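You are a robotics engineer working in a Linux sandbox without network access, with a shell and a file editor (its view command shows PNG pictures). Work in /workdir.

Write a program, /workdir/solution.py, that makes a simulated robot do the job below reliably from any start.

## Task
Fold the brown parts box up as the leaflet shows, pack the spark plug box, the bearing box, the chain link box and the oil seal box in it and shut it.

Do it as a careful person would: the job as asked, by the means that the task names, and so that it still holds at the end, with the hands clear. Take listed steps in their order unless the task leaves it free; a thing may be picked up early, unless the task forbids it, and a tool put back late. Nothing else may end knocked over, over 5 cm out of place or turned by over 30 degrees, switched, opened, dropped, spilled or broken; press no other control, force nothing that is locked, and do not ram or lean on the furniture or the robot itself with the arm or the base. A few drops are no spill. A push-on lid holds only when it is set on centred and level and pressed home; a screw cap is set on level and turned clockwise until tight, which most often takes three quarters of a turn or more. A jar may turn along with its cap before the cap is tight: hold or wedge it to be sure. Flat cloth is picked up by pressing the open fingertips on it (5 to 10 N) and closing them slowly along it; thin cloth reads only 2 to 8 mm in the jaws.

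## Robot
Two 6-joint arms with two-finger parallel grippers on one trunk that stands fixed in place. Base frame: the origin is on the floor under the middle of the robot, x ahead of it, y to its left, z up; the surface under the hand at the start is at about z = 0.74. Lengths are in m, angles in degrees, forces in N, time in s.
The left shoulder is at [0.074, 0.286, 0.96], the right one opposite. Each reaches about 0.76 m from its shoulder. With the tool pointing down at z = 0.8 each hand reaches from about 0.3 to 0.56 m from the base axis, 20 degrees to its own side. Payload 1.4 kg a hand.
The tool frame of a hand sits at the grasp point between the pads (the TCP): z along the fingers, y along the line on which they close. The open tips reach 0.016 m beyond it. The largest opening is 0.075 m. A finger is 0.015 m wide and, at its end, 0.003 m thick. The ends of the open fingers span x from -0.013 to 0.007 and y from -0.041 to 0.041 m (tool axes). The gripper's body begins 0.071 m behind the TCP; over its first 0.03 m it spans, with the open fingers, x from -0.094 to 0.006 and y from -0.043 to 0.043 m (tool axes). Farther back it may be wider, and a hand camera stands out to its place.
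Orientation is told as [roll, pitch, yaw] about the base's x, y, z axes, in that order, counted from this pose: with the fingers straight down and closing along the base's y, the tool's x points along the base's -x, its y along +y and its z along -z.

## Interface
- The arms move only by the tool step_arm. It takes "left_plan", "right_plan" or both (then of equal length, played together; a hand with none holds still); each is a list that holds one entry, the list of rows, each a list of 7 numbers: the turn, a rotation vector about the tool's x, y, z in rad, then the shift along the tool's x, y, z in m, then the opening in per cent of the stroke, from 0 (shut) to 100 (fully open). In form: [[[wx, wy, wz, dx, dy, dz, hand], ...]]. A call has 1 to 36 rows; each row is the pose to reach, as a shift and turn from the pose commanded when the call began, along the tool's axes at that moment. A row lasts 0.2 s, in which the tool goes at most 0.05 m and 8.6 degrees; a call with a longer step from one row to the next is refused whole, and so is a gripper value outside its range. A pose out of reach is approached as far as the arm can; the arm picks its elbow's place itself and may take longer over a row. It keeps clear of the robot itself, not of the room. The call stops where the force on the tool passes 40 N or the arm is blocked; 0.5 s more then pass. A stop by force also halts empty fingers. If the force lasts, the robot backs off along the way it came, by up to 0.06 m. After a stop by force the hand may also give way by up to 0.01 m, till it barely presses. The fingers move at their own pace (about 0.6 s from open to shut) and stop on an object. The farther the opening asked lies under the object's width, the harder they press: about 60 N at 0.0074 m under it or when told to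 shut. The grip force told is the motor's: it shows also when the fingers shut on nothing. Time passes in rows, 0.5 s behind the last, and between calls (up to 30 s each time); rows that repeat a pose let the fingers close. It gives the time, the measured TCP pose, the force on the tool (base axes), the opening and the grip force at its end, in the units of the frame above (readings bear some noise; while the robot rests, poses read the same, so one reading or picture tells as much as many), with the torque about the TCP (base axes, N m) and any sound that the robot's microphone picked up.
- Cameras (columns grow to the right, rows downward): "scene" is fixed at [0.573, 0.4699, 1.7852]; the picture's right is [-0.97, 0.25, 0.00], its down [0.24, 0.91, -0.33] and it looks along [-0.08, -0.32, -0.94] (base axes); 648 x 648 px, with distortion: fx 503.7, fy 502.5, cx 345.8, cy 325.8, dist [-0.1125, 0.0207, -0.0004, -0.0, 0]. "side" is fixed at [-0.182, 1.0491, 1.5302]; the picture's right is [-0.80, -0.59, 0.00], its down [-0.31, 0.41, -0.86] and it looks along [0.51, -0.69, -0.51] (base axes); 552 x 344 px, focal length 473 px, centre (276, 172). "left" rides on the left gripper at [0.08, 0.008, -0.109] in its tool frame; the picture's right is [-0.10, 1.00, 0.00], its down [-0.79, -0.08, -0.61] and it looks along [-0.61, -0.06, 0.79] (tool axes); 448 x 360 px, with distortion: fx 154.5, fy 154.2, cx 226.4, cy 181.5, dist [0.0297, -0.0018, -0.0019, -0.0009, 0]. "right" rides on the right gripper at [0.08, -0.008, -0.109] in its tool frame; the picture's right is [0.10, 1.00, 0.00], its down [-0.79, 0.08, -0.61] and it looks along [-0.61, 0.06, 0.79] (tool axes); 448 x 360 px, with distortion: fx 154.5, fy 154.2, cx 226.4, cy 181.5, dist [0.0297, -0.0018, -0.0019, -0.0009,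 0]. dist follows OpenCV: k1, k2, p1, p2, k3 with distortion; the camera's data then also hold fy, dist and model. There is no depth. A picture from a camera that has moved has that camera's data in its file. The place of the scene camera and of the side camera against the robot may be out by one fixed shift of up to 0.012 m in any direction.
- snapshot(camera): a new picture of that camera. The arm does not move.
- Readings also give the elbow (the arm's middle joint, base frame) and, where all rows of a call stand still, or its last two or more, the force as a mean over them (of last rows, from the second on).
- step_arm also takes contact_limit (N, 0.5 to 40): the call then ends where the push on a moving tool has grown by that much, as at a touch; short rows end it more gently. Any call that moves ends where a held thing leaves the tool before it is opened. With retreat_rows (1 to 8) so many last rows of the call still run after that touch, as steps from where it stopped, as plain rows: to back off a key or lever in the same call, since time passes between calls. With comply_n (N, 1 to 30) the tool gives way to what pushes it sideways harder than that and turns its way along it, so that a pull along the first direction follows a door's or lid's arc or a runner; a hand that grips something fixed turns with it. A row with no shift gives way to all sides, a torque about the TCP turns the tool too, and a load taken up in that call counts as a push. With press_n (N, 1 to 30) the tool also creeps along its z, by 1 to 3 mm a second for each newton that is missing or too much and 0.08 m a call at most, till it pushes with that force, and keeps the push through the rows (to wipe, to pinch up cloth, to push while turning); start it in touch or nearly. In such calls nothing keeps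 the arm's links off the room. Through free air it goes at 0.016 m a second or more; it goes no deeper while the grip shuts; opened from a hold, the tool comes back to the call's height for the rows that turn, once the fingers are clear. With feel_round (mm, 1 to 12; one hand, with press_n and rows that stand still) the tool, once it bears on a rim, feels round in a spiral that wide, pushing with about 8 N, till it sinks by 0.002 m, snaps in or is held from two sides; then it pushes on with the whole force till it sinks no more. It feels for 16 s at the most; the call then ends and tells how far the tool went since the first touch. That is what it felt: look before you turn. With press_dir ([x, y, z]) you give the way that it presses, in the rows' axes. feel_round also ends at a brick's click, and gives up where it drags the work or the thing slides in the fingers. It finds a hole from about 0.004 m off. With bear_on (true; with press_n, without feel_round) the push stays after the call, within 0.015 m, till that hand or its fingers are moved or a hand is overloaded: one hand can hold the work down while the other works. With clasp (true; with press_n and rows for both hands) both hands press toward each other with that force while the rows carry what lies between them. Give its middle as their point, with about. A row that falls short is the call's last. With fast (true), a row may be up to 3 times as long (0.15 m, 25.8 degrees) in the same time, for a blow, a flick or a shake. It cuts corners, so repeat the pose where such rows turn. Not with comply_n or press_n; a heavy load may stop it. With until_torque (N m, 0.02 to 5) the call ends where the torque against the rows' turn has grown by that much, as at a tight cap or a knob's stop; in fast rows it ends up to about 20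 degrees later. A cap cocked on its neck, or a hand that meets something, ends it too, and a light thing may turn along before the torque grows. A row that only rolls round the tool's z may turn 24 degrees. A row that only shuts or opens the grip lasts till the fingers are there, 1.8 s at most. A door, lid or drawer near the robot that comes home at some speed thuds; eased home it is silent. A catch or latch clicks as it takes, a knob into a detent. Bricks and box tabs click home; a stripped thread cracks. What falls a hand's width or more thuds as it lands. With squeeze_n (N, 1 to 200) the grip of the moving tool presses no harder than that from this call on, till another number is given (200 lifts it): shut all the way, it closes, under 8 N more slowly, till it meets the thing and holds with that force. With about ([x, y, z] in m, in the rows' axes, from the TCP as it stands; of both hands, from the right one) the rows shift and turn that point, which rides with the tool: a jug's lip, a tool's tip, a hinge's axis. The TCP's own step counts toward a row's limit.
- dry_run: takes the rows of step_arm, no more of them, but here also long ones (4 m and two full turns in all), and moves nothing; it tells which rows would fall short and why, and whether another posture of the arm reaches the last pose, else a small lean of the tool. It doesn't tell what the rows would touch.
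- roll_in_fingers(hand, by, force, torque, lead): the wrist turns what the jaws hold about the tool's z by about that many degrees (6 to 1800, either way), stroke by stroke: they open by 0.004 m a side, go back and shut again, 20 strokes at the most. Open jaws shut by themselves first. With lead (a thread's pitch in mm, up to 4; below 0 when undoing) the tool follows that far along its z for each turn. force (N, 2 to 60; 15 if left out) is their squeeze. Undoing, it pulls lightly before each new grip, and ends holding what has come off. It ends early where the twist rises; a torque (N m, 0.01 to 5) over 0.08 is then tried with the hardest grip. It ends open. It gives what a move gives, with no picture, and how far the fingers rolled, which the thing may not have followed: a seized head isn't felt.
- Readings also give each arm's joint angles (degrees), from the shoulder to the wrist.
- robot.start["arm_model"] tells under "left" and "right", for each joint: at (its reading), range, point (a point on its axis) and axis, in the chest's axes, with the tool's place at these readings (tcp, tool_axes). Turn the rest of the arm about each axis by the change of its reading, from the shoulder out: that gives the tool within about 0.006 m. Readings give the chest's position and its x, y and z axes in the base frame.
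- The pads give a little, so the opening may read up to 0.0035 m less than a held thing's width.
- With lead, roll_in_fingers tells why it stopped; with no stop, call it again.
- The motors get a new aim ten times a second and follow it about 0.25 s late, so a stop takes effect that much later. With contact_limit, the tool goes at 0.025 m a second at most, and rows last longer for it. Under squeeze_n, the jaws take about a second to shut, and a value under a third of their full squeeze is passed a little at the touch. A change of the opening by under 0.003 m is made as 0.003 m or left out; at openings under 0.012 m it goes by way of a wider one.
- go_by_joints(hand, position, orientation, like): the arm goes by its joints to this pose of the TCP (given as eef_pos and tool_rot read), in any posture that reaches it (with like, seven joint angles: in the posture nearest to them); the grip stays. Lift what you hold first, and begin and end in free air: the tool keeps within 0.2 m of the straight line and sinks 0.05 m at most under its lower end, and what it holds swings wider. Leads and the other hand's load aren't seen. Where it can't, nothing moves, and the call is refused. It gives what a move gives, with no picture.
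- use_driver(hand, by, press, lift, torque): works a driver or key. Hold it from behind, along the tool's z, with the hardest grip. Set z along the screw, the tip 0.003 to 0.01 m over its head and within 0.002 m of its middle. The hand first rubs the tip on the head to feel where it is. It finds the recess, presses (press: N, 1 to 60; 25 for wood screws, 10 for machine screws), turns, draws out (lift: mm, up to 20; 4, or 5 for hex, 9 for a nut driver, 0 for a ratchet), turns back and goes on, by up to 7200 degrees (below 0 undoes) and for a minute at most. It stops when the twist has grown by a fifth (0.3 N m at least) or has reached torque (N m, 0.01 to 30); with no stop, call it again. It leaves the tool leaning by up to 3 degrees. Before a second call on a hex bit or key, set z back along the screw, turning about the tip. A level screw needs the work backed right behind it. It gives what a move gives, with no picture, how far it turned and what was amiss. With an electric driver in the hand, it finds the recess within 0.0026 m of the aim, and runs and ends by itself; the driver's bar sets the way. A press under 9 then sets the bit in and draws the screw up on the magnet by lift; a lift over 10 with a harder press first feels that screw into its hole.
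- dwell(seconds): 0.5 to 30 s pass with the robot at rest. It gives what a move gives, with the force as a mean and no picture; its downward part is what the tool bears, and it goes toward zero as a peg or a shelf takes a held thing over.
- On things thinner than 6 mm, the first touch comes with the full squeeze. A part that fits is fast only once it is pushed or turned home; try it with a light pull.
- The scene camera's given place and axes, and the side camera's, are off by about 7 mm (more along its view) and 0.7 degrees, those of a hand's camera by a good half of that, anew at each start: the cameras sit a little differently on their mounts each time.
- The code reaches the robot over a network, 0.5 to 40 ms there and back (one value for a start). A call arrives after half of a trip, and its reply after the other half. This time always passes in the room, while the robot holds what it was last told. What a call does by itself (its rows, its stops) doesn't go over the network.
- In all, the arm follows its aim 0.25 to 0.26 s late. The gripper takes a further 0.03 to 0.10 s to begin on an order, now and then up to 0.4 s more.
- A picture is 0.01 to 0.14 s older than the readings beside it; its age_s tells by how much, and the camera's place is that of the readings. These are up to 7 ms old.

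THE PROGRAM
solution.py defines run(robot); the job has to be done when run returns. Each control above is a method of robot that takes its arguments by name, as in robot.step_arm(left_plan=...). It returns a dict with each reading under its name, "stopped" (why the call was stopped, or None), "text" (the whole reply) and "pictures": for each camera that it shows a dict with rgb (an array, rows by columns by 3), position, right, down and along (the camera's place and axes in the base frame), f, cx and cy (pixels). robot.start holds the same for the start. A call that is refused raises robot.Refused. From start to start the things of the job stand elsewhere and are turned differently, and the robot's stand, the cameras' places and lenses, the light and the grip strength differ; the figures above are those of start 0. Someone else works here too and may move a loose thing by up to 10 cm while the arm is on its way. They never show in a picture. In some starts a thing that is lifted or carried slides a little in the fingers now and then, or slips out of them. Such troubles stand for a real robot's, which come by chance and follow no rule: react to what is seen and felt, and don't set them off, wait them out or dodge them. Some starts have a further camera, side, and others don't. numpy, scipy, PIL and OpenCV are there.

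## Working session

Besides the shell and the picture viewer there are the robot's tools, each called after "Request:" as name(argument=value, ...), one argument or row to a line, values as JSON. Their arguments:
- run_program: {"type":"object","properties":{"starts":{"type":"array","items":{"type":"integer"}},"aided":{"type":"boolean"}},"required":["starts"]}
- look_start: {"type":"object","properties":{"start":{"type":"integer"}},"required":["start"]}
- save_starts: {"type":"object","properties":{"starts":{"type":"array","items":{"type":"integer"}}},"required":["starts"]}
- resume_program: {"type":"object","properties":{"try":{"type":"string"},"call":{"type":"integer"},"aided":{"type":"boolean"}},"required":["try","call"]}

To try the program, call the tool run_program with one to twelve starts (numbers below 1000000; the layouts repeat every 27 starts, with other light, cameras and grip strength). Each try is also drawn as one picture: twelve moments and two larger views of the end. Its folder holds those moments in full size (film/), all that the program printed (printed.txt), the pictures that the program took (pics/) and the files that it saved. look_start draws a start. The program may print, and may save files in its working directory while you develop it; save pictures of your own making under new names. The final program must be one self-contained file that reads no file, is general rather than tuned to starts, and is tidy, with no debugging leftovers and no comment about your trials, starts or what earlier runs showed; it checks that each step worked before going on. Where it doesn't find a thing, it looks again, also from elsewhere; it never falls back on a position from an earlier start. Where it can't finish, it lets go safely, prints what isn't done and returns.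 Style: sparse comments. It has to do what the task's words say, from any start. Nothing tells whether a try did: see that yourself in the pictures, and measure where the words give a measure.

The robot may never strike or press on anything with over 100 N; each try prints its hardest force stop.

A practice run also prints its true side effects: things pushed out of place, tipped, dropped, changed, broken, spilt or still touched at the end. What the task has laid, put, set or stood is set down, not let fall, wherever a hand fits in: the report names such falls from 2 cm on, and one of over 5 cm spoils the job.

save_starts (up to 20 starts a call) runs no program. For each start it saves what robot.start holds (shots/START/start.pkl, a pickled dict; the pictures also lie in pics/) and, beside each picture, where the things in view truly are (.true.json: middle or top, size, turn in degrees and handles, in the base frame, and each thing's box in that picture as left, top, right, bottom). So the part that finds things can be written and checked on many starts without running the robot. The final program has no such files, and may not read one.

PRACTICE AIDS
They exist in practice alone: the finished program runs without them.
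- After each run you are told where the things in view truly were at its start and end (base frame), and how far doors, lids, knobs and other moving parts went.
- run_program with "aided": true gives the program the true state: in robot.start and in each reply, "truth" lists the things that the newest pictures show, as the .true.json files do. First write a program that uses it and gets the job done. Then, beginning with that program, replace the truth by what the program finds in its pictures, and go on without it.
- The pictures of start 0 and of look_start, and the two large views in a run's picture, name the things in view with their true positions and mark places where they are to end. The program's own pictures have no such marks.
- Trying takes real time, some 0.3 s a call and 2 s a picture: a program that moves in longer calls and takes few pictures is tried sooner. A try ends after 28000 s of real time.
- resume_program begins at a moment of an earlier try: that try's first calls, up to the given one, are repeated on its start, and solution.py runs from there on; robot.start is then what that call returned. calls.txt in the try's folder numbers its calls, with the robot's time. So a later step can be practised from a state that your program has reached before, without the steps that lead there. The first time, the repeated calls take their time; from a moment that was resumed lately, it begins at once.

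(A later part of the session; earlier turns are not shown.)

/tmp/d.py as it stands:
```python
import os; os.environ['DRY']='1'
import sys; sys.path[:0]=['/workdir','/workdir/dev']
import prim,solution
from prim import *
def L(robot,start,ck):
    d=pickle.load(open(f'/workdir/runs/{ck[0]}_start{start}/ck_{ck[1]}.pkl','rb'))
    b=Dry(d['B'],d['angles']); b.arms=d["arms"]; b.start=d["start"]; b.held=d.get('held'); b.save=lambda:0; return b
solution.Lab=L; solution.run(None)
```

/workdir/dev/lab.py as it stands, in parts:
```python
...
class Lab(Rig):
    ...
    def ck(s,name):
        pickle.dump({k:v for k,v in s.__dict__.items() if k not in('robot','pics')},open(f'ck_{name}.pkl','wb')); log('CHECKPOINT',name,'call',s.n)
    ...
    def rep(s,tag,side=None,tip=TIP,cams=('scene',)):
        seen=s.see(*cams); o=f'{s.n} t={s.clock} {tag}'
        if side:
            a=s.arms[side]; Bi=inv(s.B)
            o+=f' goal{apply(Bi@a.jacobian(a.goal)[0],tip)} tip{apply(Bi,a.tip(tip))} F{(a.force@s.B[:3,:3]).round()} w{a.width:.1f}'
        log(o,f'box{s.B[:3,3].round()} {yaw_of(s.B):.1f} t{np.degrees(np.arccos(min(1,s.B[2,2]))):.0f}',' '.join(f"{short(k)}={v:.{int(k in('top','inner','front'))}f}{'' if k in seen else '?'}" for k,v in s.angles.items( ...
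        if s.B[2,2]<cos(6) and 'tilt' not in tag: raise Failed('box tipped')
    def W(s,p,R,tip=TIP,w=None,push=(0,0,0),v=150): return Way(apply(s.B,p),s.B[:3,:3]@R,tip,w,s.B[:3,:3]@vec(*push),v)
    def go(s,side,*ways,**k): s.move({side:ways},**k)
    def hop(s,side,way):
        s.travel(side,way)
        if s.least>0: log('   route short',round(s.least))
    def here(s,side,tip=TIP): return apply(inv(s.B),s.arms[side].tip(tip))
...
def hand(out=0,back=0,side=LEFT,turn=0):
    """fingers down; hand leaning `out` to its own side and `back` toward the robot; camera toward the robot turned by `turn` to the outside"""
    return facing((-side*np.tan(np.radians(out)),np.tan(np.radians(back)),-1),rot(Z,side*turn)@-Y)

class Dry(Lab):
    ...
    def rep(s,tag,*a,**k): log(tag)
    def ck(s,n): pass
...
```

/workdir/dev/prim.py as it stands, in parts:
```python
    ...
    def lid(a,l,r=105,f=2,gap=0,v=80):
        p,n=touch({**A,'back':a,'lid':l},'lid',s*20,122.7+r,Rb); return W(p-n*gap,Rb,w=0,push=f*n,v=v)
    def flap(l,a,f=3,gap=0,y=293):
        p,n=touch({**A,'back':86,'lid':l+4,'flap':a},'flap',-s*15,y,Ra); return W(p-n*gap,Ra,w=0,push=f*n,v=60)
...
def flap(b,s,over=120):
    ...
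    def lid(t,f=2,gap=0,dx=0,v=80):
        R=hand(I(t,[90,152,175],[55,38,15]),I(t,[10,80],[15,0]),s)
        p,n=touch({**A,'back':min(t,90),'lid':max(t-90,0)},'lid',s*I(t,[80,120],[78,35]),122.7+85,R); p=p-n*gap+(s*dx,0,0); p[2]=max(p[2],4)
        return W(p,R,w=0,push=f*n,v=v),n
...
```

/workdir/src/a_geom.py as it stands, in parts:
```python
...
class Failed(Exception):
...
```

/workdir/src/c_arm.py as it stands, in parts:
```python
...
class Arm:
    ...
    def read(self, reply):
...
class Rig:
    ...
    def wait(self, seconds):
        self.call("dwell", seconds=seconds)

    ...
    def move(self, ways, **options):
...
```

```bash
cd /workdir && dev/l2 | sed -E 's/ (Rs|Ls|Rbe|Lbe)=[-0-9?]+//g'
```

```text
== 059_start0
340 slid goal[24.8 22.1 86.1] tip[24.7 22 84.2] F[ 1 -2 3] w0.0 box[389 41 740] -90.6 t0 back=90 Rw=94 lid=61 Lw=93 flap=64
344 free goal[24.8 22.3 86.1] tip[25.4 20.4 84.1] F[ 1 -3 3] w0.0 box[389 41 740] -90.6 t0 back=90 Rw=94 lid=62 Lw=93 flap=64
350 flap in goal[ 1.3 -57.5 86 ] tip[ -2.5 -58.5 85.3] F[-3 -7 3] w0.0 box[394 40 740] -92.4 t0 back=86 Rw=94 lid=74 Lw=93? flap=86
354 e14 goal[ 0.8 -61.2 62.2] tip[ 1.9 -68.4 60.4] F[1 1 2] w0.0 box[396 40 740] -93.0 t0 back=86 Rw=94 lid=76 Lw=93 flap=85
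358 A off goal[29.7 13.5 66.6] tip[30.1 4.1 58.3] F[-0 1 7] w0.0 box[395 45 740] -92.6 t0 back=90 Rw=94 lid=85 Lw=93 flap=43
362 e0 goal[25.5 12.2 59.6] tip[29.4 10.9 52.2] F[ 1 -0 2] w0.0 box[395 45 740] -92.4 t0 back=88 Rw=93 lid=95 Lw=92 flap=-60
366 off goal[ 25 12.5 124.9] tip[ 26.2 14.7 123.4] F[ 0 1 -4] w0.0 box[395 45 740] -92.4 t0 back=84 Rw=93 lid=67 Lw=92 flap=-7
371 later goal[ 24.9 12.5 124.9] tip[ 26.9 13.4 123 ] F[ 1 -0 -4] w0.0 box[395 45 740] -92.3 t0 back=84 Rw=93 lid=68 Lw=92 flap=-6
```

```bash
cd /workdir && python - <<'E'
p='dev/prim.py'; s=open(p).read()
i=s.index("    r=62\n")
s=s[:i]+'''    r=45
    b.go(s,*[lid(29,k,150/k,80/k)[0] for k in (75,60,r)],lid(29,r,3.5,-1)[0]); b.rep('slid',s,TIP,cams)
    b.go(-s,W(h,Rh),W(h+(-s*45,-15,20),Rh)); b.rep('free',s,TIP,cams); e0=180-b.angles['back']-b.angles['lid']
    b.hop(-s,flap(e0,f0,0,20,33)[0]); b.go(-s,flap(e0,f0,0,2,33)[0])
    b.move({s:[lid(29,r,f,-g)[0] for f,g in ((3.5,1),(4.5,2),(6.5,3),(8,3.5))],-s:[flap(e0+k,a,2+k,0,33,k*.4)[0] for k,a in enumerate((75,87,98,106))]}); b.rep('flap in',-s,TIP,cams); b.ck('flapin')
    b.move({s:[lid(e,r,f,-3,v=20)[0] for e,f in ((24,11),(19,14))],-s:[flap(e,a,f,0,k)[0] for e,a,k,f in ((25,106,33,5),(20,105,33,5))]}); b.rep('e20',-s,TIP,cams)
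    for f in (18,22):
        b.go(s,lid(12,r,f,-2,v=20)[0]); b.rep(f'press{f}',s,TIP,cams)
    if b.angles['back']+b.angles['lid']<164: raise Failed('not in')
    p=b.here(-s); b.move({s:[lid(12,r,10)[0]]*2,-s:[W(p+(0,-22,5),Ra),W(p+(-s*10,-22,45),Ra)]}); b.rep('A off',s,TIP,cams)
    Rp=hand(28,15,-s,90); top=lambda z,f=0: W((-s*15,-45,54.5+z),Rp,push=-f*Z,v=60)
    b.move({-s:[top(35),top(20),top(8,5),top(0,12),top(0,15)],s:[lid(4,r,5)[0]]*5}); b.rep('e0',s,TIP,cams)
    b.move({-s:[top(0),top(15),top(70)],s:[lid(0,r,0)[0],lid(0,r,0,gap=15)[0],lid(0,r,0,gap=70)[0]]}); b.rep('off',s,TIP,cams); b.wait(20); b.rep('later',s,TIP,cams+('side',))
'''
open(p,'w').write(s)
E
python /tmp/d.py
```

```text
slid
free
flap in
e20
press18
press22
not in
```

Request:
resume_program(
  try="055_start0",
  call=336,
  aided=true,
)

```text
start 0: the program ran to its end; ended at 499 s after 43 calls; force stops 0; side effects: none; picture: runs/060_start0/film.png
truly, at the start (base frame, m): brown parts box middle [0.434, 0.036, 0.741], turned -108.0 degrees; spark plug box middle [0.468, -0.346, 0.76], turned 53.0 degrees; brown parts box inside top [0.436, 0.035, 0.743], turned -108.0 degrees; bearing box middle [0.519, -0.279, 0.758], turned 53.0 degrees; chain link box middle [0.375, -0.276, 0.758], turned 53.0 degrees; oil seal box middle [0.427, -0.209, 0.757], turned 53.0 degrees; brown parts box inner wall middle [0.287, 0.083, 0.741], turned to -0.0 degrees (shut 90.0, open 0.0); brown parts box wall top middle [0.314, 0.074, 0.741], turned to -0.0 degrees (shut 90.0, open 0.0); brown parts box front wall middle [0.341, 0.066, 0.741], turned to -0.0 degrees (shut 90.0, open 0.0); brown parts box right front ear middle [0.304, -0.051, 0.741], turned to -0.0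 degrees (shut 90.0, open 0.0); brown parts box right side middle [0.397, -0.08, 0.741], turned to 0.0 degrees (shut 90.0, open 0.0); brown parts box left front ear middle [0.378, 0.182, 0.741], turned to -0.0 degrees (shut 90.0, open 0.0); order board middle [0.449, -0.276, 0.744], turned 53.0 degrees; brown parts box left side middle [0.471, 0.152, 0.741], turned to 0.0 degrees (shut 90.0, open 0.0); brown parts box back wall middle [0.527, 0.006, 0.741], turned to -0.0 degrees (shut 90.0, open 0.0); brown parts box right back ear middle [0.489, -0.11, 0.741], turned to 0.0 degrees (shut 90.0, open 0.0)
truly, at the end (base frame, m): brown parts box middle [0.39, 0.039, 0.741], turned -91.0 degrees; brown parts box inside top [0.392, 0.039, 0.743], turned -91.0 degrees; brown parts box wall top middle [0.321, 0.041, 0.793], turned to 80.0 degrees (shut 90.0, open 0.0); brown parts box lid middle [0.397, 0.039, 0.789], turned to 95.1 degrees (shut 90.0, open 0.0); brown parts box inner wall middle [0.325, 0.04, 0.769], turned to 99.1 degrees (shut 90.0, open 0.0); brown parts box front wall middle [0.318, 0.041, 0.767], turned to 89.5 degrees (shut 90.0, open 0.0); brown parts box lid flap middle [0.33, 0.04, 0.765], turned to 84.6 degrees (shut 90.0, open 0.0); brown parts box right back ear middle [0.457, -0.03, 0.767], turned to 89.5 degrees (shut 90.0, open 0.0); brown parts box right lid wing middle [0.393, -0.052, 0.77], turned to 93.2 degrees (shut 90.0, open 0.0); brown parts box back wall middle [0.462, 0.038, 0.767], turned to 87.7 degrees (shut 90.0, open 0.0); brown parts box right side middle [0.388, -0.057, 0.767], turned to 89.8 degrees (shut 90.0, open 0.0); brown parts box left lid wing middle [0.396, 0.13, 0.77], turned to 92.8 degrees (shut 90.0,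 open 0.0); brown parts box left side middle [0.391, 0.135, 0.767], turned to 91.5 degrees (shut 90.0, open 0.0); order board middle [0.449, -0.276, 0.744], turned 53.0 degrees
truly, parts that move: brown parts box inner wall turns from 90 (shut) to 0 (open) degrees: -0 at the start, -0 to 99.1 on the way, 99.1 at the end; brown parts box wall top turns from 90 (shut) to 0 (open) degrees: -0 at the start, -0 to 80 on the way, 80 at the end; brown parts box front wall turns from 90 (shut) to 0 (open) degrees: -0 at the start, -0 to 89.5 on the way, 89.5 at the end; brown parts box right front ear turns from 90 (shut) to 0 (open) degrees: -0 at the start, -0 to 89.6 on the way, 89.6 at the end; brown parts box right side turns from 90 (shut) to 0 (open) degrees: 0 at the start, 0 to 89.8 on the way, 89.8 at the end; brown parts box left front ear turns from 90 (shut) to 0 (open) degrees: -0 at the start, -0 to 89.6 on the way, 89.6 at the end; brown parts box left side turns from 90 (shut) to 0 (open) degrees: 0 at the start, 0 to 91.5 on the way, 91.5 at the end; brown parts box back wall turns from 90 (shut) to 0 (open) degrees: -0 at the start, -0 to 90.5 on the way, 87.7 at the end
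```

```bash
cd /workdir && dev/l2 | sed -E 's/ (Rs|Ls|Rbe|Lbe)=[-0-9?]+//g'
```

```text
== 060_start0
340 slid goal[24.6 37.6 78.9] tip[23.5 38.1 77.6] F[-1 3 3] w0.0 box[389 41 740] -90.6 t0 back=90 Rw=94 lid=58 Lw=93 flap=64
344 free goal[24.6 37.8 78.9] tip[24.2 37.5 77.5] F[ 0 -3 3] w0.0 box[389 41 740] -90.6 t0 back=90 Rw=94 lid=58 Lw=93 flap=64
350 flap in goal[ 0.2 -48.9 97.2] tip[ -3 -51.3 95.1] F[-3 -9 1] w0.0 box[389 41 740] -90.7 t0 back=87 Rw=94 lid=66 Lw=93 flap=101
CHECKPOINT flapin call 350
354 e20 goal[ -0 -56.3 65.2] tip[ -5.1 -59.2 62.2] F[-1 -3 3] w0.0 box[389 41 740] -90.7 t0 back=88 Rw=94 lid=81 Lw=93 flap=100
358 press18 goal[23.8 30.9 65.4] tip[27.2 25.3 50.5] F[-0 1 7] w0.0 box[389 40 740] -91.0 t0 back=89 Rw=93 lid=94 Lw=93 flap=87
362 press22 goal[25 31 65.4] tip[29.2 27.2 50.5] F[-3 5 6] w0.0 box[389 40 740] -91.0 t0 back=89 Rw=93 lid=93 Lw=93 flap=87
366 A off goal[25 31 65.4] tip[30.2 28.8 53.1] F[-3 2 -2] w0.0 box[389 40 740] -91.0 t0 back=89 Rw=93 lid=94 Lw=93 flap=86
370 e0 goal[25 29.6 58.4] tip[28.7 28.5 52.3] F[ 2 -4 3] w0.0 box[389 40 740] -91.0 t0 back=88 Rw=93 lid=95 Lw=93 flap=84
374 off goal[ 24.6 28.6 124.9] tip[ 25.7 29.7 122.8] F[ 1 0 -3] w0.0 box[390 39 740] -91.0 t0 back=88 Rw=93 lid=95 Lw=93 flap=85
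379 later goal[ 24.6 28.6 124.9] tip[ 26.6 28.1 122.5] F[ 0 0 -4] w0.0 box[390 39 740] -91.0 t0 back=88 Rw=93 lid=95 Lw=93 flap=85
```

```bash
cd /workdir; ls; wc -l src/*.py dev/*.py; cat src/a_geom.py src/b_card.py
```

```text
dev
pics
runs
shots
solution.py
src
start0
  110 src/a_geom.py
   68 src/b_card.py
  283 src/c_arm.py
   76 dev/base.py
   50 dev/bot0.py
   18 dev/cal0.py
   23 dev/cal1.py
   14 dev/cal2.py
   24 dev/cal3.py
   69 dev/exp.py
   59 dev/fing.py
   37 dev/flatfit.py
   19 dev/handview.py
  112 dev/lab.py
   14 dev/lay.py
   15 dev/mont.py
  323 dev/prim.py
   41 dev/tmpl.py
   19 dev/view.py
 1374 total
"""Folds the parts box, packs the four small boxes into it and shuts it.

Lengths are in mm, angles in degrees, forces in N. The box frame has its origin on the table
under the middle of the bottom panel, x toward the right side, y toward the lid and z up.
"""
import heapq
import itertools
import re

import cv2
import numpy as np
from scipy.ndimage import map_coordinates
from scipy.optimize import least_squares
from scipy.spatial.transform import Rotation

LEFT, RIGHT = -1, 1
TABLE = 740.0
DOWN = np.diag([-1.0, 1.0, -1.0])
X, Y, Z = np.eye(3)


class Failed(Exception):
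    pass


def vec(*a):
    return np.array(a, float)


def norm(v):
    return np.linalg.norm(v, axis=-1)


def unit(v):
    v = np.asarray(v, float)
    return v / (norm(v)[..., None] + 1e-12)


def cross(a, b):
    return a[..., [1, 2, 0]] * b[..., [2, 0, 1]] - a[..., [2, 0, 1]] * b[..., [1, 2, 0]]


def sin(deg):
    return np.sin(np.radians(deg))


def cos(deg):
    return np.cos(np.radians(deg))


def wrap(deg, period=360):
    return (deg + period / 2) % period - period / 2


def rot(axis, deg=1.0):
    return cv2.Rodrigues(np.asarray(axis, float) * np.radians(deg))[0]


def rotvec(R):
    return np.degrees(Rotation.from_matrix(R).as_rotvec())


def pose(R=None, p=(0, 0, 0)):
    T = np.eye(4)
    if R is not None:
        T[:3, :3] = R
    T[:3, 3] = p
    return T


def flat_pose(x, y, yaw, z=TABLE):
    return pose(rot(Z, yaw), (x, y, z))


def yaw_of(T):
    return np.degrees(np.arctan2(T[1, 0], T[0, 0]))


def inv(T):
    return pose(T[:3, :3].T, -T[:3, :3].T @ T[:3, 3])


def apply(T, p):
    return np.asarray(p, float) @ T[:3, :3].T + T[:3, 3]


def turn_about(axis, point, deg):
    R = rot(axis, deg)
    return pose(R, point - R @ point)


def nudge(x):
    return pose(rot(x[:3]), x[3:6])


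def blend(A, B, t):
    R = A[:3, :3] @ rot(rotvec(A[:3, :3].T @ B[:3, :3]), t)
    return pose(R, A[:3, 3] + t * (B[:3, 3] - A[:3, 3]))


def nearest_rotation(M):
    u, _, v = np.linalg.svd(np.array(M, float))
    return u @ v


def facing(fingers, camera):
    """Tool axes with the fingers along one direction and the camera's side toward the other."""
    z = unit(fingers)
    x = unit(camera - np.dot(camera, z) * z)
    return np.array([x, cross(z, x), z]).T
from a_geom import *  # build: drop

THICK = 3.0
MID = THICK / 2


def mirrored(half):
    return half + [(-x, y) for x, y in half[::-1]]


def blank():
    """Per panel: parent, a point of its hinge, the way it lies from there, and its flat outline."""
    panels = {
        "bottom": (None, (0, 0), (0, 0), mirrored([(96.5, -71.6), (96.5, 71.6)])),
        "front": ("bottom", (0, -71.6), (0, -1), mirrored([(96, -122.7), (96, -71.6)])),
        "top": ("front", (0, -122.7), (0, -1), mirrored([(92, -129.4), (92, -122.7)])),
        "inner": ("top", (0, -129.4), (0, -1), mirrored([(90, -180), (92, -129.4)])),
        "back": ("bottom", (0, 71.6), (0, 1), mirrored([(96, 71.6), (96, 122.7)])),
        "lid": ("back", (0, 122.7), (0, 1), mirrored([(92.5, 122.7), (92.5, 255.1)])),
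        "flap": ("lid", (0, 255.1), (0, 1), mirrored([(87, 255.1), (77, 301)])),
    }
    sided = {
        "side": ("bottom", (96.5, 0), (1, 0), [(96.5, -68.2), (148, -68.2), (148, 68.2), (96.5, 68.2)]),
        "front ear": ("side", (122, -68.2), (0, -1), [(100, -129), (135, -129), (145, -112), (145, -68.2), (100, -68.2)]),
        "back ear": ("side", (122, 68.2), (0, 1), [(100, 68.2), (146, 68.2), (146, 110), (136, 127.5), (100, 127.5)]),
        "wing": ("lid", (92.5, 190), (1, 0), [(92.5, 127), (106, 134), (121, 152), (135, 177), (135, 234), (92.5, 250)]),
    }
    for s in (LEFT, RIGHT):
        for name, (parent, at, way, outline) in sided.items():
            panels[name, s] = ((parent, s) if parent in sided else parent, (s * at[0], at[1]),
                               (s * way[0], way[1]), [(s * x, y) for x, y in outline[::s]])
    return panels


PANELS = blank()
HINGES = [name for name in PANELS if name != "bottom"]


def hinge(name):
    _, at, way, _ = PANELS[name]
    return cross(vec(*way, 0), Z), vec(*at, MID)


def fold(angles):
    """Where each panel lies in the box frame, as a motion from its place in the flat blank."""
    T = {"bottom": np.eye(4)}
    for name in HINGES:
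        T[name] = T[PANELS[name][0]] @ turn_about(*hinge(name), angles.get(name, 0.0))
    return T


def on_card(angles, name, x, y, off=0.0):
    """A point of a panel, given in the flat blank, so far off its outer face."""
    return apply(fold(angles)[name], (x, y, -off))


def beyond(outline, points):
    """How far points lie outside a convex outline that runs anticlockwise."""
    corners = np.array(outline, float)
    along = unit(np.roll(corners, -1, 0) - corners)
    normals = np.c_[along[:, 1], -along[:, 0]]
    return (points[..., :2] @ normals.T - (normals * corners).sum(1)).max(-1)


def slab_gap(spheres, T, outline, low, high):
    p = apply(inv(T), spheres[:, :3])
    off = np.maximum(low - p[:, 2], p[:, 2] - high)
    return (np.hypot(beyond(outline, p).clip(0), off.clip(0)) - spheres[:, 3]).min()
```

```bash
cd /workdir; cat src/c_arm.py
```

```text
from b_card import *  # build: drop

JOINTS = [0, 1, 3, 4, 5, 6]
STIFFNESS = vec(350, 350, 300, 50, 20, 15) * 1000 * np.pi / 180
FRICTION = vec(0.08, 0.27, 0.12, 0.6, 0.6, 0.6)
STROKE = 75.0
TIP = vec(2, 0, 16)


def beads(*capsules):
    return np.array([[*p, r] for a, b, r in capsules for p in np.linspace(a, b, 2 + int(norm(vec(*a) - b) / r))])


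FINGER = beads(((3, 0, 10), (-4, 0, -10), 7), ((-8, 0, -16), (-14, 0, -28), 14), ((-20, 0, -38), (-32, 0, -52), 22),
               ((-5, 0, -40), (-8, 0, -60), 18))
HAND = beads(((-55, 0, -58), (-60, 0, -60), 22), ((-43, 0, -105), (-43, 0, -165), 32),
             *[((-80, y, -86), (-8, y, -86), 17) for y in (-29, 0, 29)],
             ((-15, 0, -150), (85, 0, -132), 7), ((92, 0, -124), (93, 0, -126), 21))


class Arm:
    def __init__(self, start, side):
        self.side = side
        self.name = "left" if side == LEFT else "right"
        model = start["arm_model"][self.name]
        chest = 1000 * vec(*start["chest position"])
        self.at = np.array(model["at"])[JOINTS]
        self.low, self.high = np.array(model["range"])[JOINTS].T + [[4], [-4]]
        self.high[2] = 160
        self.points = 1000 * np.array(model["point"])[JOINTS] + chest
        self.axes = unit(np.array(model["axis"])[JOINTS])
        self.tool = pose(nearest_rotation(model["tool_axes"]).T, 1000 * vec(*model["tcp"]) + chest)
        self.offset, self.shift = np.zeros(6), np.zeros(3)
        self.q = np.array(start[self.name + "_joint angles"])[JOINTS]
        self.read(start)
        self.settle()
        self.opening = self.width

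    def read(self, reply):
        n = self.name
        R = Rotation.from_euler("xyz", reply[n + "_tool_rot"], degrees=True).as_matrix() @ DOWN
        self.reading = pose(R, 1000 * vec(*reply[n + "_eef_pos"]))
        self.q = np.array(reply[n + "_joint angles"])[JOINTS]
        self.width = 1000 * reply[n + "_width"]
        self.force = vec(*reply[n + "_force"])
        self.torque = 1000 * vec(*reply[n + "_wrist_torque"])

    def settle(self, q=None):
        self.aim = self.goal = self.q if q is None else q
        self.drag, self.push = np.zeros(6), np.zeros(3)

    def chain(self, q):
        T, points, axes = np.eye(4), [], []
        for p, a, d in zip(self.points, self.axes, q - self.at):
            points.append(apply(T, p))
            axes.append(T[:3, :3] @ a)
            T = T @ turn_about(a, p, d)
        return T @ self.tool, np.array(points), np.array(axes)

    def fk(self, q):
        return self.chain(q)[0]

    def jacobian(self, q, tip=TIP):
        """The true tool pose at these motor angles, and how the tip shifts and turns with each."""
        T, points, axes = self.chain(q + self.offset)
        return pose(None, self.shift) @ T, np.radians(cross(axes, apply(T, tip) - points)).T, axes.T

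    @property
    def now(self):
        return self.jacobian(self.q)[0]

    def tip(self, tip=TIP):
        return apply(self.now, tip)

    def bulk(self, q, opening=0.0):
        """Spheres (x, y, z, radius) that cover the arm."""
        T, points, axes = self.chain(q + self.offset)
        _, shoulder, elbow, wrist, knuckle, _ = points
        crook = elbow + 55 * cross(unit(wrist - elbow), axes[2])
        links = beads((shoulder, elbow, 45), (crook, wrist, 40), (wrist - 15 * axes[3], wrist + 15 * axes[3], 36),
                      (wrist, knuckle, 32), (knuckle, knuckle - 20 * axes[4], 34))
        hand = np.vstack([FINGER + (0, opening / 2, 0, 0), FINGER - (0, opening / 2, 0, 0), HAND])
        return np.vstack([np.c_[apply(T, hand[:, :3]), hand[:, 3]], links]) + [*self.shift, 0]

    def solve(self, point, R, tip=TIP, q=None):
        """Motor angles that bring the tip to the point; the tool leans off R where the joints need it."""
        q = np.clip(self.goal if q is None else q, self.low, self.high)
        for _ in range(60):
            T, Jp, Jr = self.jacobian(q, tip)
            miss = point - apply(T, tip)
            J = np.vstack([Jp, 0.15 * Jr])
            e = np.r_[miss, 0.15 * rotvec(R @ T[:3, :3].T)]
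            free = np.ones(6, bool)
            for _ in range(3):
                A = J * free
                step = np.linalg.solve(A.T @ A + 0.004 * np.eye(6), A.T @ e)
                stuck = free & (((q >= self.high) & (step > 0)) | ((q <= self.low) & (step < 0)))
                if not stuck.any():
                    break
                free &= ~stuck
            size = np.abs(step).max()
            q = np.clip(q + step * min(1, 15 / (size + 1e-9)), self.low, self.high)
            if size < 0.02:
                break
        T = self.jacobian(q)[0]
        return q, norm(point - apply(T, tip)), norm(rotvec(R @ T[:3, :3].T))

    def spring(self, q, force, tip):
        """How far the joints' aim has to lie beyond q for the tip to push with that force."""
        return np.degrees(self.jacobian(q, tip)[1].T @ force) / STIFFNESS

    def lacking(self, way, direction):
        """The further push along a direction that would bring the tip to its place."""
        give = direction @ self.jacobian(self.q, way.tip)[1] @ self.spring(self.q, direction, way.tip)
        return direction @ (way.point - self.tip(way.tip)) / give


def gap(a, b):
    return (norm(a[:, None, :3] - b[:, :3]) - a[:, 3:] - b[:, 3]).min()


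class Way:
    """A place for a fingertip in the base frame, with the push it is to give there."""

    def __init__(self, point, R, tip=TIP, opening=None, push=(0, 0, 0), speed=150):
        self.point, self.R, self.tip, self.opening = vec(*point), R, vec(*tip), opening
        self.push, self.speed = vec(*push), speed


class Rig:
    def __init__(self, robot):
        self.robot = robot
        self.arms = {s: Arm(robot.start, s) for s in (LEFT, RIGHT)}
        self.text = ""

    def call(self, control, **arguments):
        reply = getattr(self.robot, control)(**arguments)
        if "left_eef_pos" in reply:
            self.text = reply["text"]
            for arm in self.arms.values():
                arm.read(reply)
        return reply

    def wait(self, seconds):
        self.call("dwell", seconds=seconds)

    def jump(self, side, q):
        arm = self.arms[side]
        T = arm.fk(q)
        self.call("go_by_joints", hand=arm.name, position=(T[:3, 3] / 1000).tolist(),
                  orientation=Rotation.from_matrix(T[:3, :3] @ DOWN).as_euler("xyz", degrees=True).tolist(),
                  like=np.insert(q, 2, 0).tolist())
        arm.settle(q)

    def plan(self, side, ways):
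        """For each way, rows of (goal, drag, push, aim, opening) that lead the arm there."""
        arm = self.arms[side]
        q, drag, push, aim, opening = arm.goal, arm.drag, arm.push, arm.aim, arm.opening
        legs = []
        for way in ways:
            rows = []
            legs.append(rows)
            end, miss, _ = arm.solve(way.point, way.R, way.tip, q)
            if miss > 6:
                raise Failed(f"the {arm.name} hand can't reach {np.round(way.point)}")
            A, B = (arm.jacobian(k)[0] @ pose(None, way.tip) for k in (q, end))
            if (way.opening or 0) > opening:
                opening = min(max(opening, arm.width), way.opening)
            push0, opening0 = push, opening
            opening1 = opening if way.opening is None else way.opening
            steps = max(norm(B[:3, 3] - A[:3, 3]) / (0.2 * way.speed), norm(rotvec(A[:3, :3].T @ B[:3, :3])) / 6,
                        norm(way.push - push) / 6, abs(opening1 - opening) / 25, 1)
            for t in np.linspace(0, 1, int(np.ceil(steps)) + 1)[1:]:
                T = blend(A, B, t)
                last, q = q, end if t == 1 else arm.solve(T[:3, 3], T[:3, :3], way.tip, q)[0]
                drag = np.clip(drag + 3 * (q - last), -FRICTION, FRICTION)
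                push, opening = push0 + t * (way.push - push0), opening0 + t * (opening1 - opening0)
                before, aim = aim, np.clip(q + drag + arm.spring(q, push, way.tip), arm.low - 3, arm.high + 3)
                D = inv(arm.fk(before)) @ arm.fk(aim)
                parts = int(max(norm(D[:3, 3]) / 45, norm(rotvec(D[:3, :3])) / 8)) + 1
                rows += [(q, drag, push, before + (aim - before) * (k + 1) / parts, opening) for k in range(parts)]
        return legs

    def play(self, plans, carrying=False, **options):
        plans = {s: rows for s, rows in plans.items() if rows}
        length = max(map(len, plans.values()), default=0)
        queue = [{s: rows[min(i, len(rows) - 1)] for s, rows in plans.items()} for i in range(length)]
        for _ in range(length + 3):
            if not queue:
                break
            batch, queue = queue[:36], queue[36:]
            arguments = dict(options)
            for s in plans:
                arm = self.arms[s]
                back, steps = inv(arm.fk(arm.aim)), []
                for row in batch:
                    arm.goal, arm.drag, arm.push, arm.aim, arm.opening = row[s]
                    D = back @ arm.fk(arm.aim)
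                    steps.append([*np.radians(rotvec(D[:3, :3])).tolist(), *(D[:3, 3] / 1000).tolist(),
                                  float(np.clip(100 * arm.opening / STROKE, 0, 100))])
                arguments[arm.name + "_plan"] = [steps]
            stopped = self.call("step_arm", **arguments)["stopped"]
            if stopped or "out of reach" in self.text:
                for s in plans:
                    self.arms[s].settle()
                if carrying or "left the tool" not in (stopped or ""):
                    raise Failed(f"the arm stopped: {stopped or 'out of reach'}")
                rest = batch[int(re.search(r"row (\d+)", stopped)[1]) - 1:]
                queue = [{s: (*row[:3], (row[3] + self.arms[s].q) / 2, row[4]) for s, row in rest[0].items()}] + rest + queue

    def move(self, ways, **options):
        plans = {s: self.plan(s, w) for s, w in ways.items()}
        if len({len(legs) for legs in plans.values()}) == 1:
            for legs in zip(*plans.values()):
                n = max(map(len, legs))
                for rows in legs:
                    rows[:] = [rows[i * len(rows) // n] for i in range(n)]
        self.play({s: sum(legs, []) for s, legs in plans.items()}, **options)

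    def room(self, spheres):
        """How much room the spheres have toward the table and the robot's stand."""
        x, _, z, r = spheres.T
        return min((z - r).min() - TABLE, np.maximum(x - r - 165, z - r - 880).min())

    def route(self, side, way):
        """The shortest clear path through the joints, by way of raised and drawn-back places."""
        arm, other = self.arms[side], self.arms[-side]
        others, opening = other.bulk(other.q, other.width), max(arm.opening, way.opening or 0)
        end, miss, _ = arm.solve(way.point, way.R, way.tip)
        if miss > 6:
            raise Failed(f"the {arm.name} hand can't reach {np.round(way.point)}")

        def room(q):
            spheres = arm.bulk(q, opening)
            return min(self.room(spheres), gap(spheres, others) - 15)

        def stops(q):
            T = arm.jacobian(q)[0]
            shifts = [-60 * T[:3, 2], 60 * Z, 130 * Z, 60 * Z - 90 * T[:3, 2], (0, -side * 90, 100), (-40, -side * 150, 140)]
            return [q] + [arm.solve(apply(T, TIP) + d, T[:3, :3], TIP, q)[0] for d in shifts]

        def length(path):
            return np.abs(np.diff(path, axis=0) * (3, 3, 2, 1, 1, 0.7)).max(1).sum()

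        def shortfall(path, limit):
            worst, done, total = 0, 0, length(path)
            for a, b in zip(path, path[1:]):
                step = length([a, b])
                for t in np.linspace(0, 1, int(step / 6) + 2)[1:]:
                    wanted = min(25, first + (done + t * step) / 3, last + (total - done - t * step) / 3)
                    worst = max(worst, wanted - room(a + t * (b - a)))
                    if worst >= limit:
                        return worst
                done += step
            return worst

        first, last = room(arm.goal) - 3, room(end) - 3
        best, least = None, np.inf
        for path in sorted(([arm.goal, a, b, end] for a in stops(arm.goal) for b in stops(end)), key=length):
            short = shortfall(path, least)
            if short < least:
                best, least = path, short
            if least == 0:
                break
        self.least = least  # build: drop
        if least > 25:
            raise Failed(f"no clear way for the {arm.name} hand")
        return best

    def travel(self, side, way, **options):
        arm, rows = self.arms[side], []
        path, aim = self.route(side, way), arm.aim
        opening = arm.opening if way.opening is None else way.opening
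        for a, b in zip(path, path[1:]):
            drag = np.clip(3 * (b - a), -FRICTION, FRICTION)
            while np.abs(b - a).max() > 1e-6:
                step = b + drag - aim
                pace = norm(arm.jacobian(aim)[1] @ step) / 36, norm(arm.jacobian(aim)[2] @ step) / 7, np.abs(step).max() / 9
                aim = aim + step / max(1, *pace)
                rows.append((aim - drag, drag, np.zeros(3), aim, opening))
                if max(pace) <= 1:
                    break
        self.play({side: rows or [(arm.goal, arm.drag, arm.push, aim, opening)]}, **options)
```

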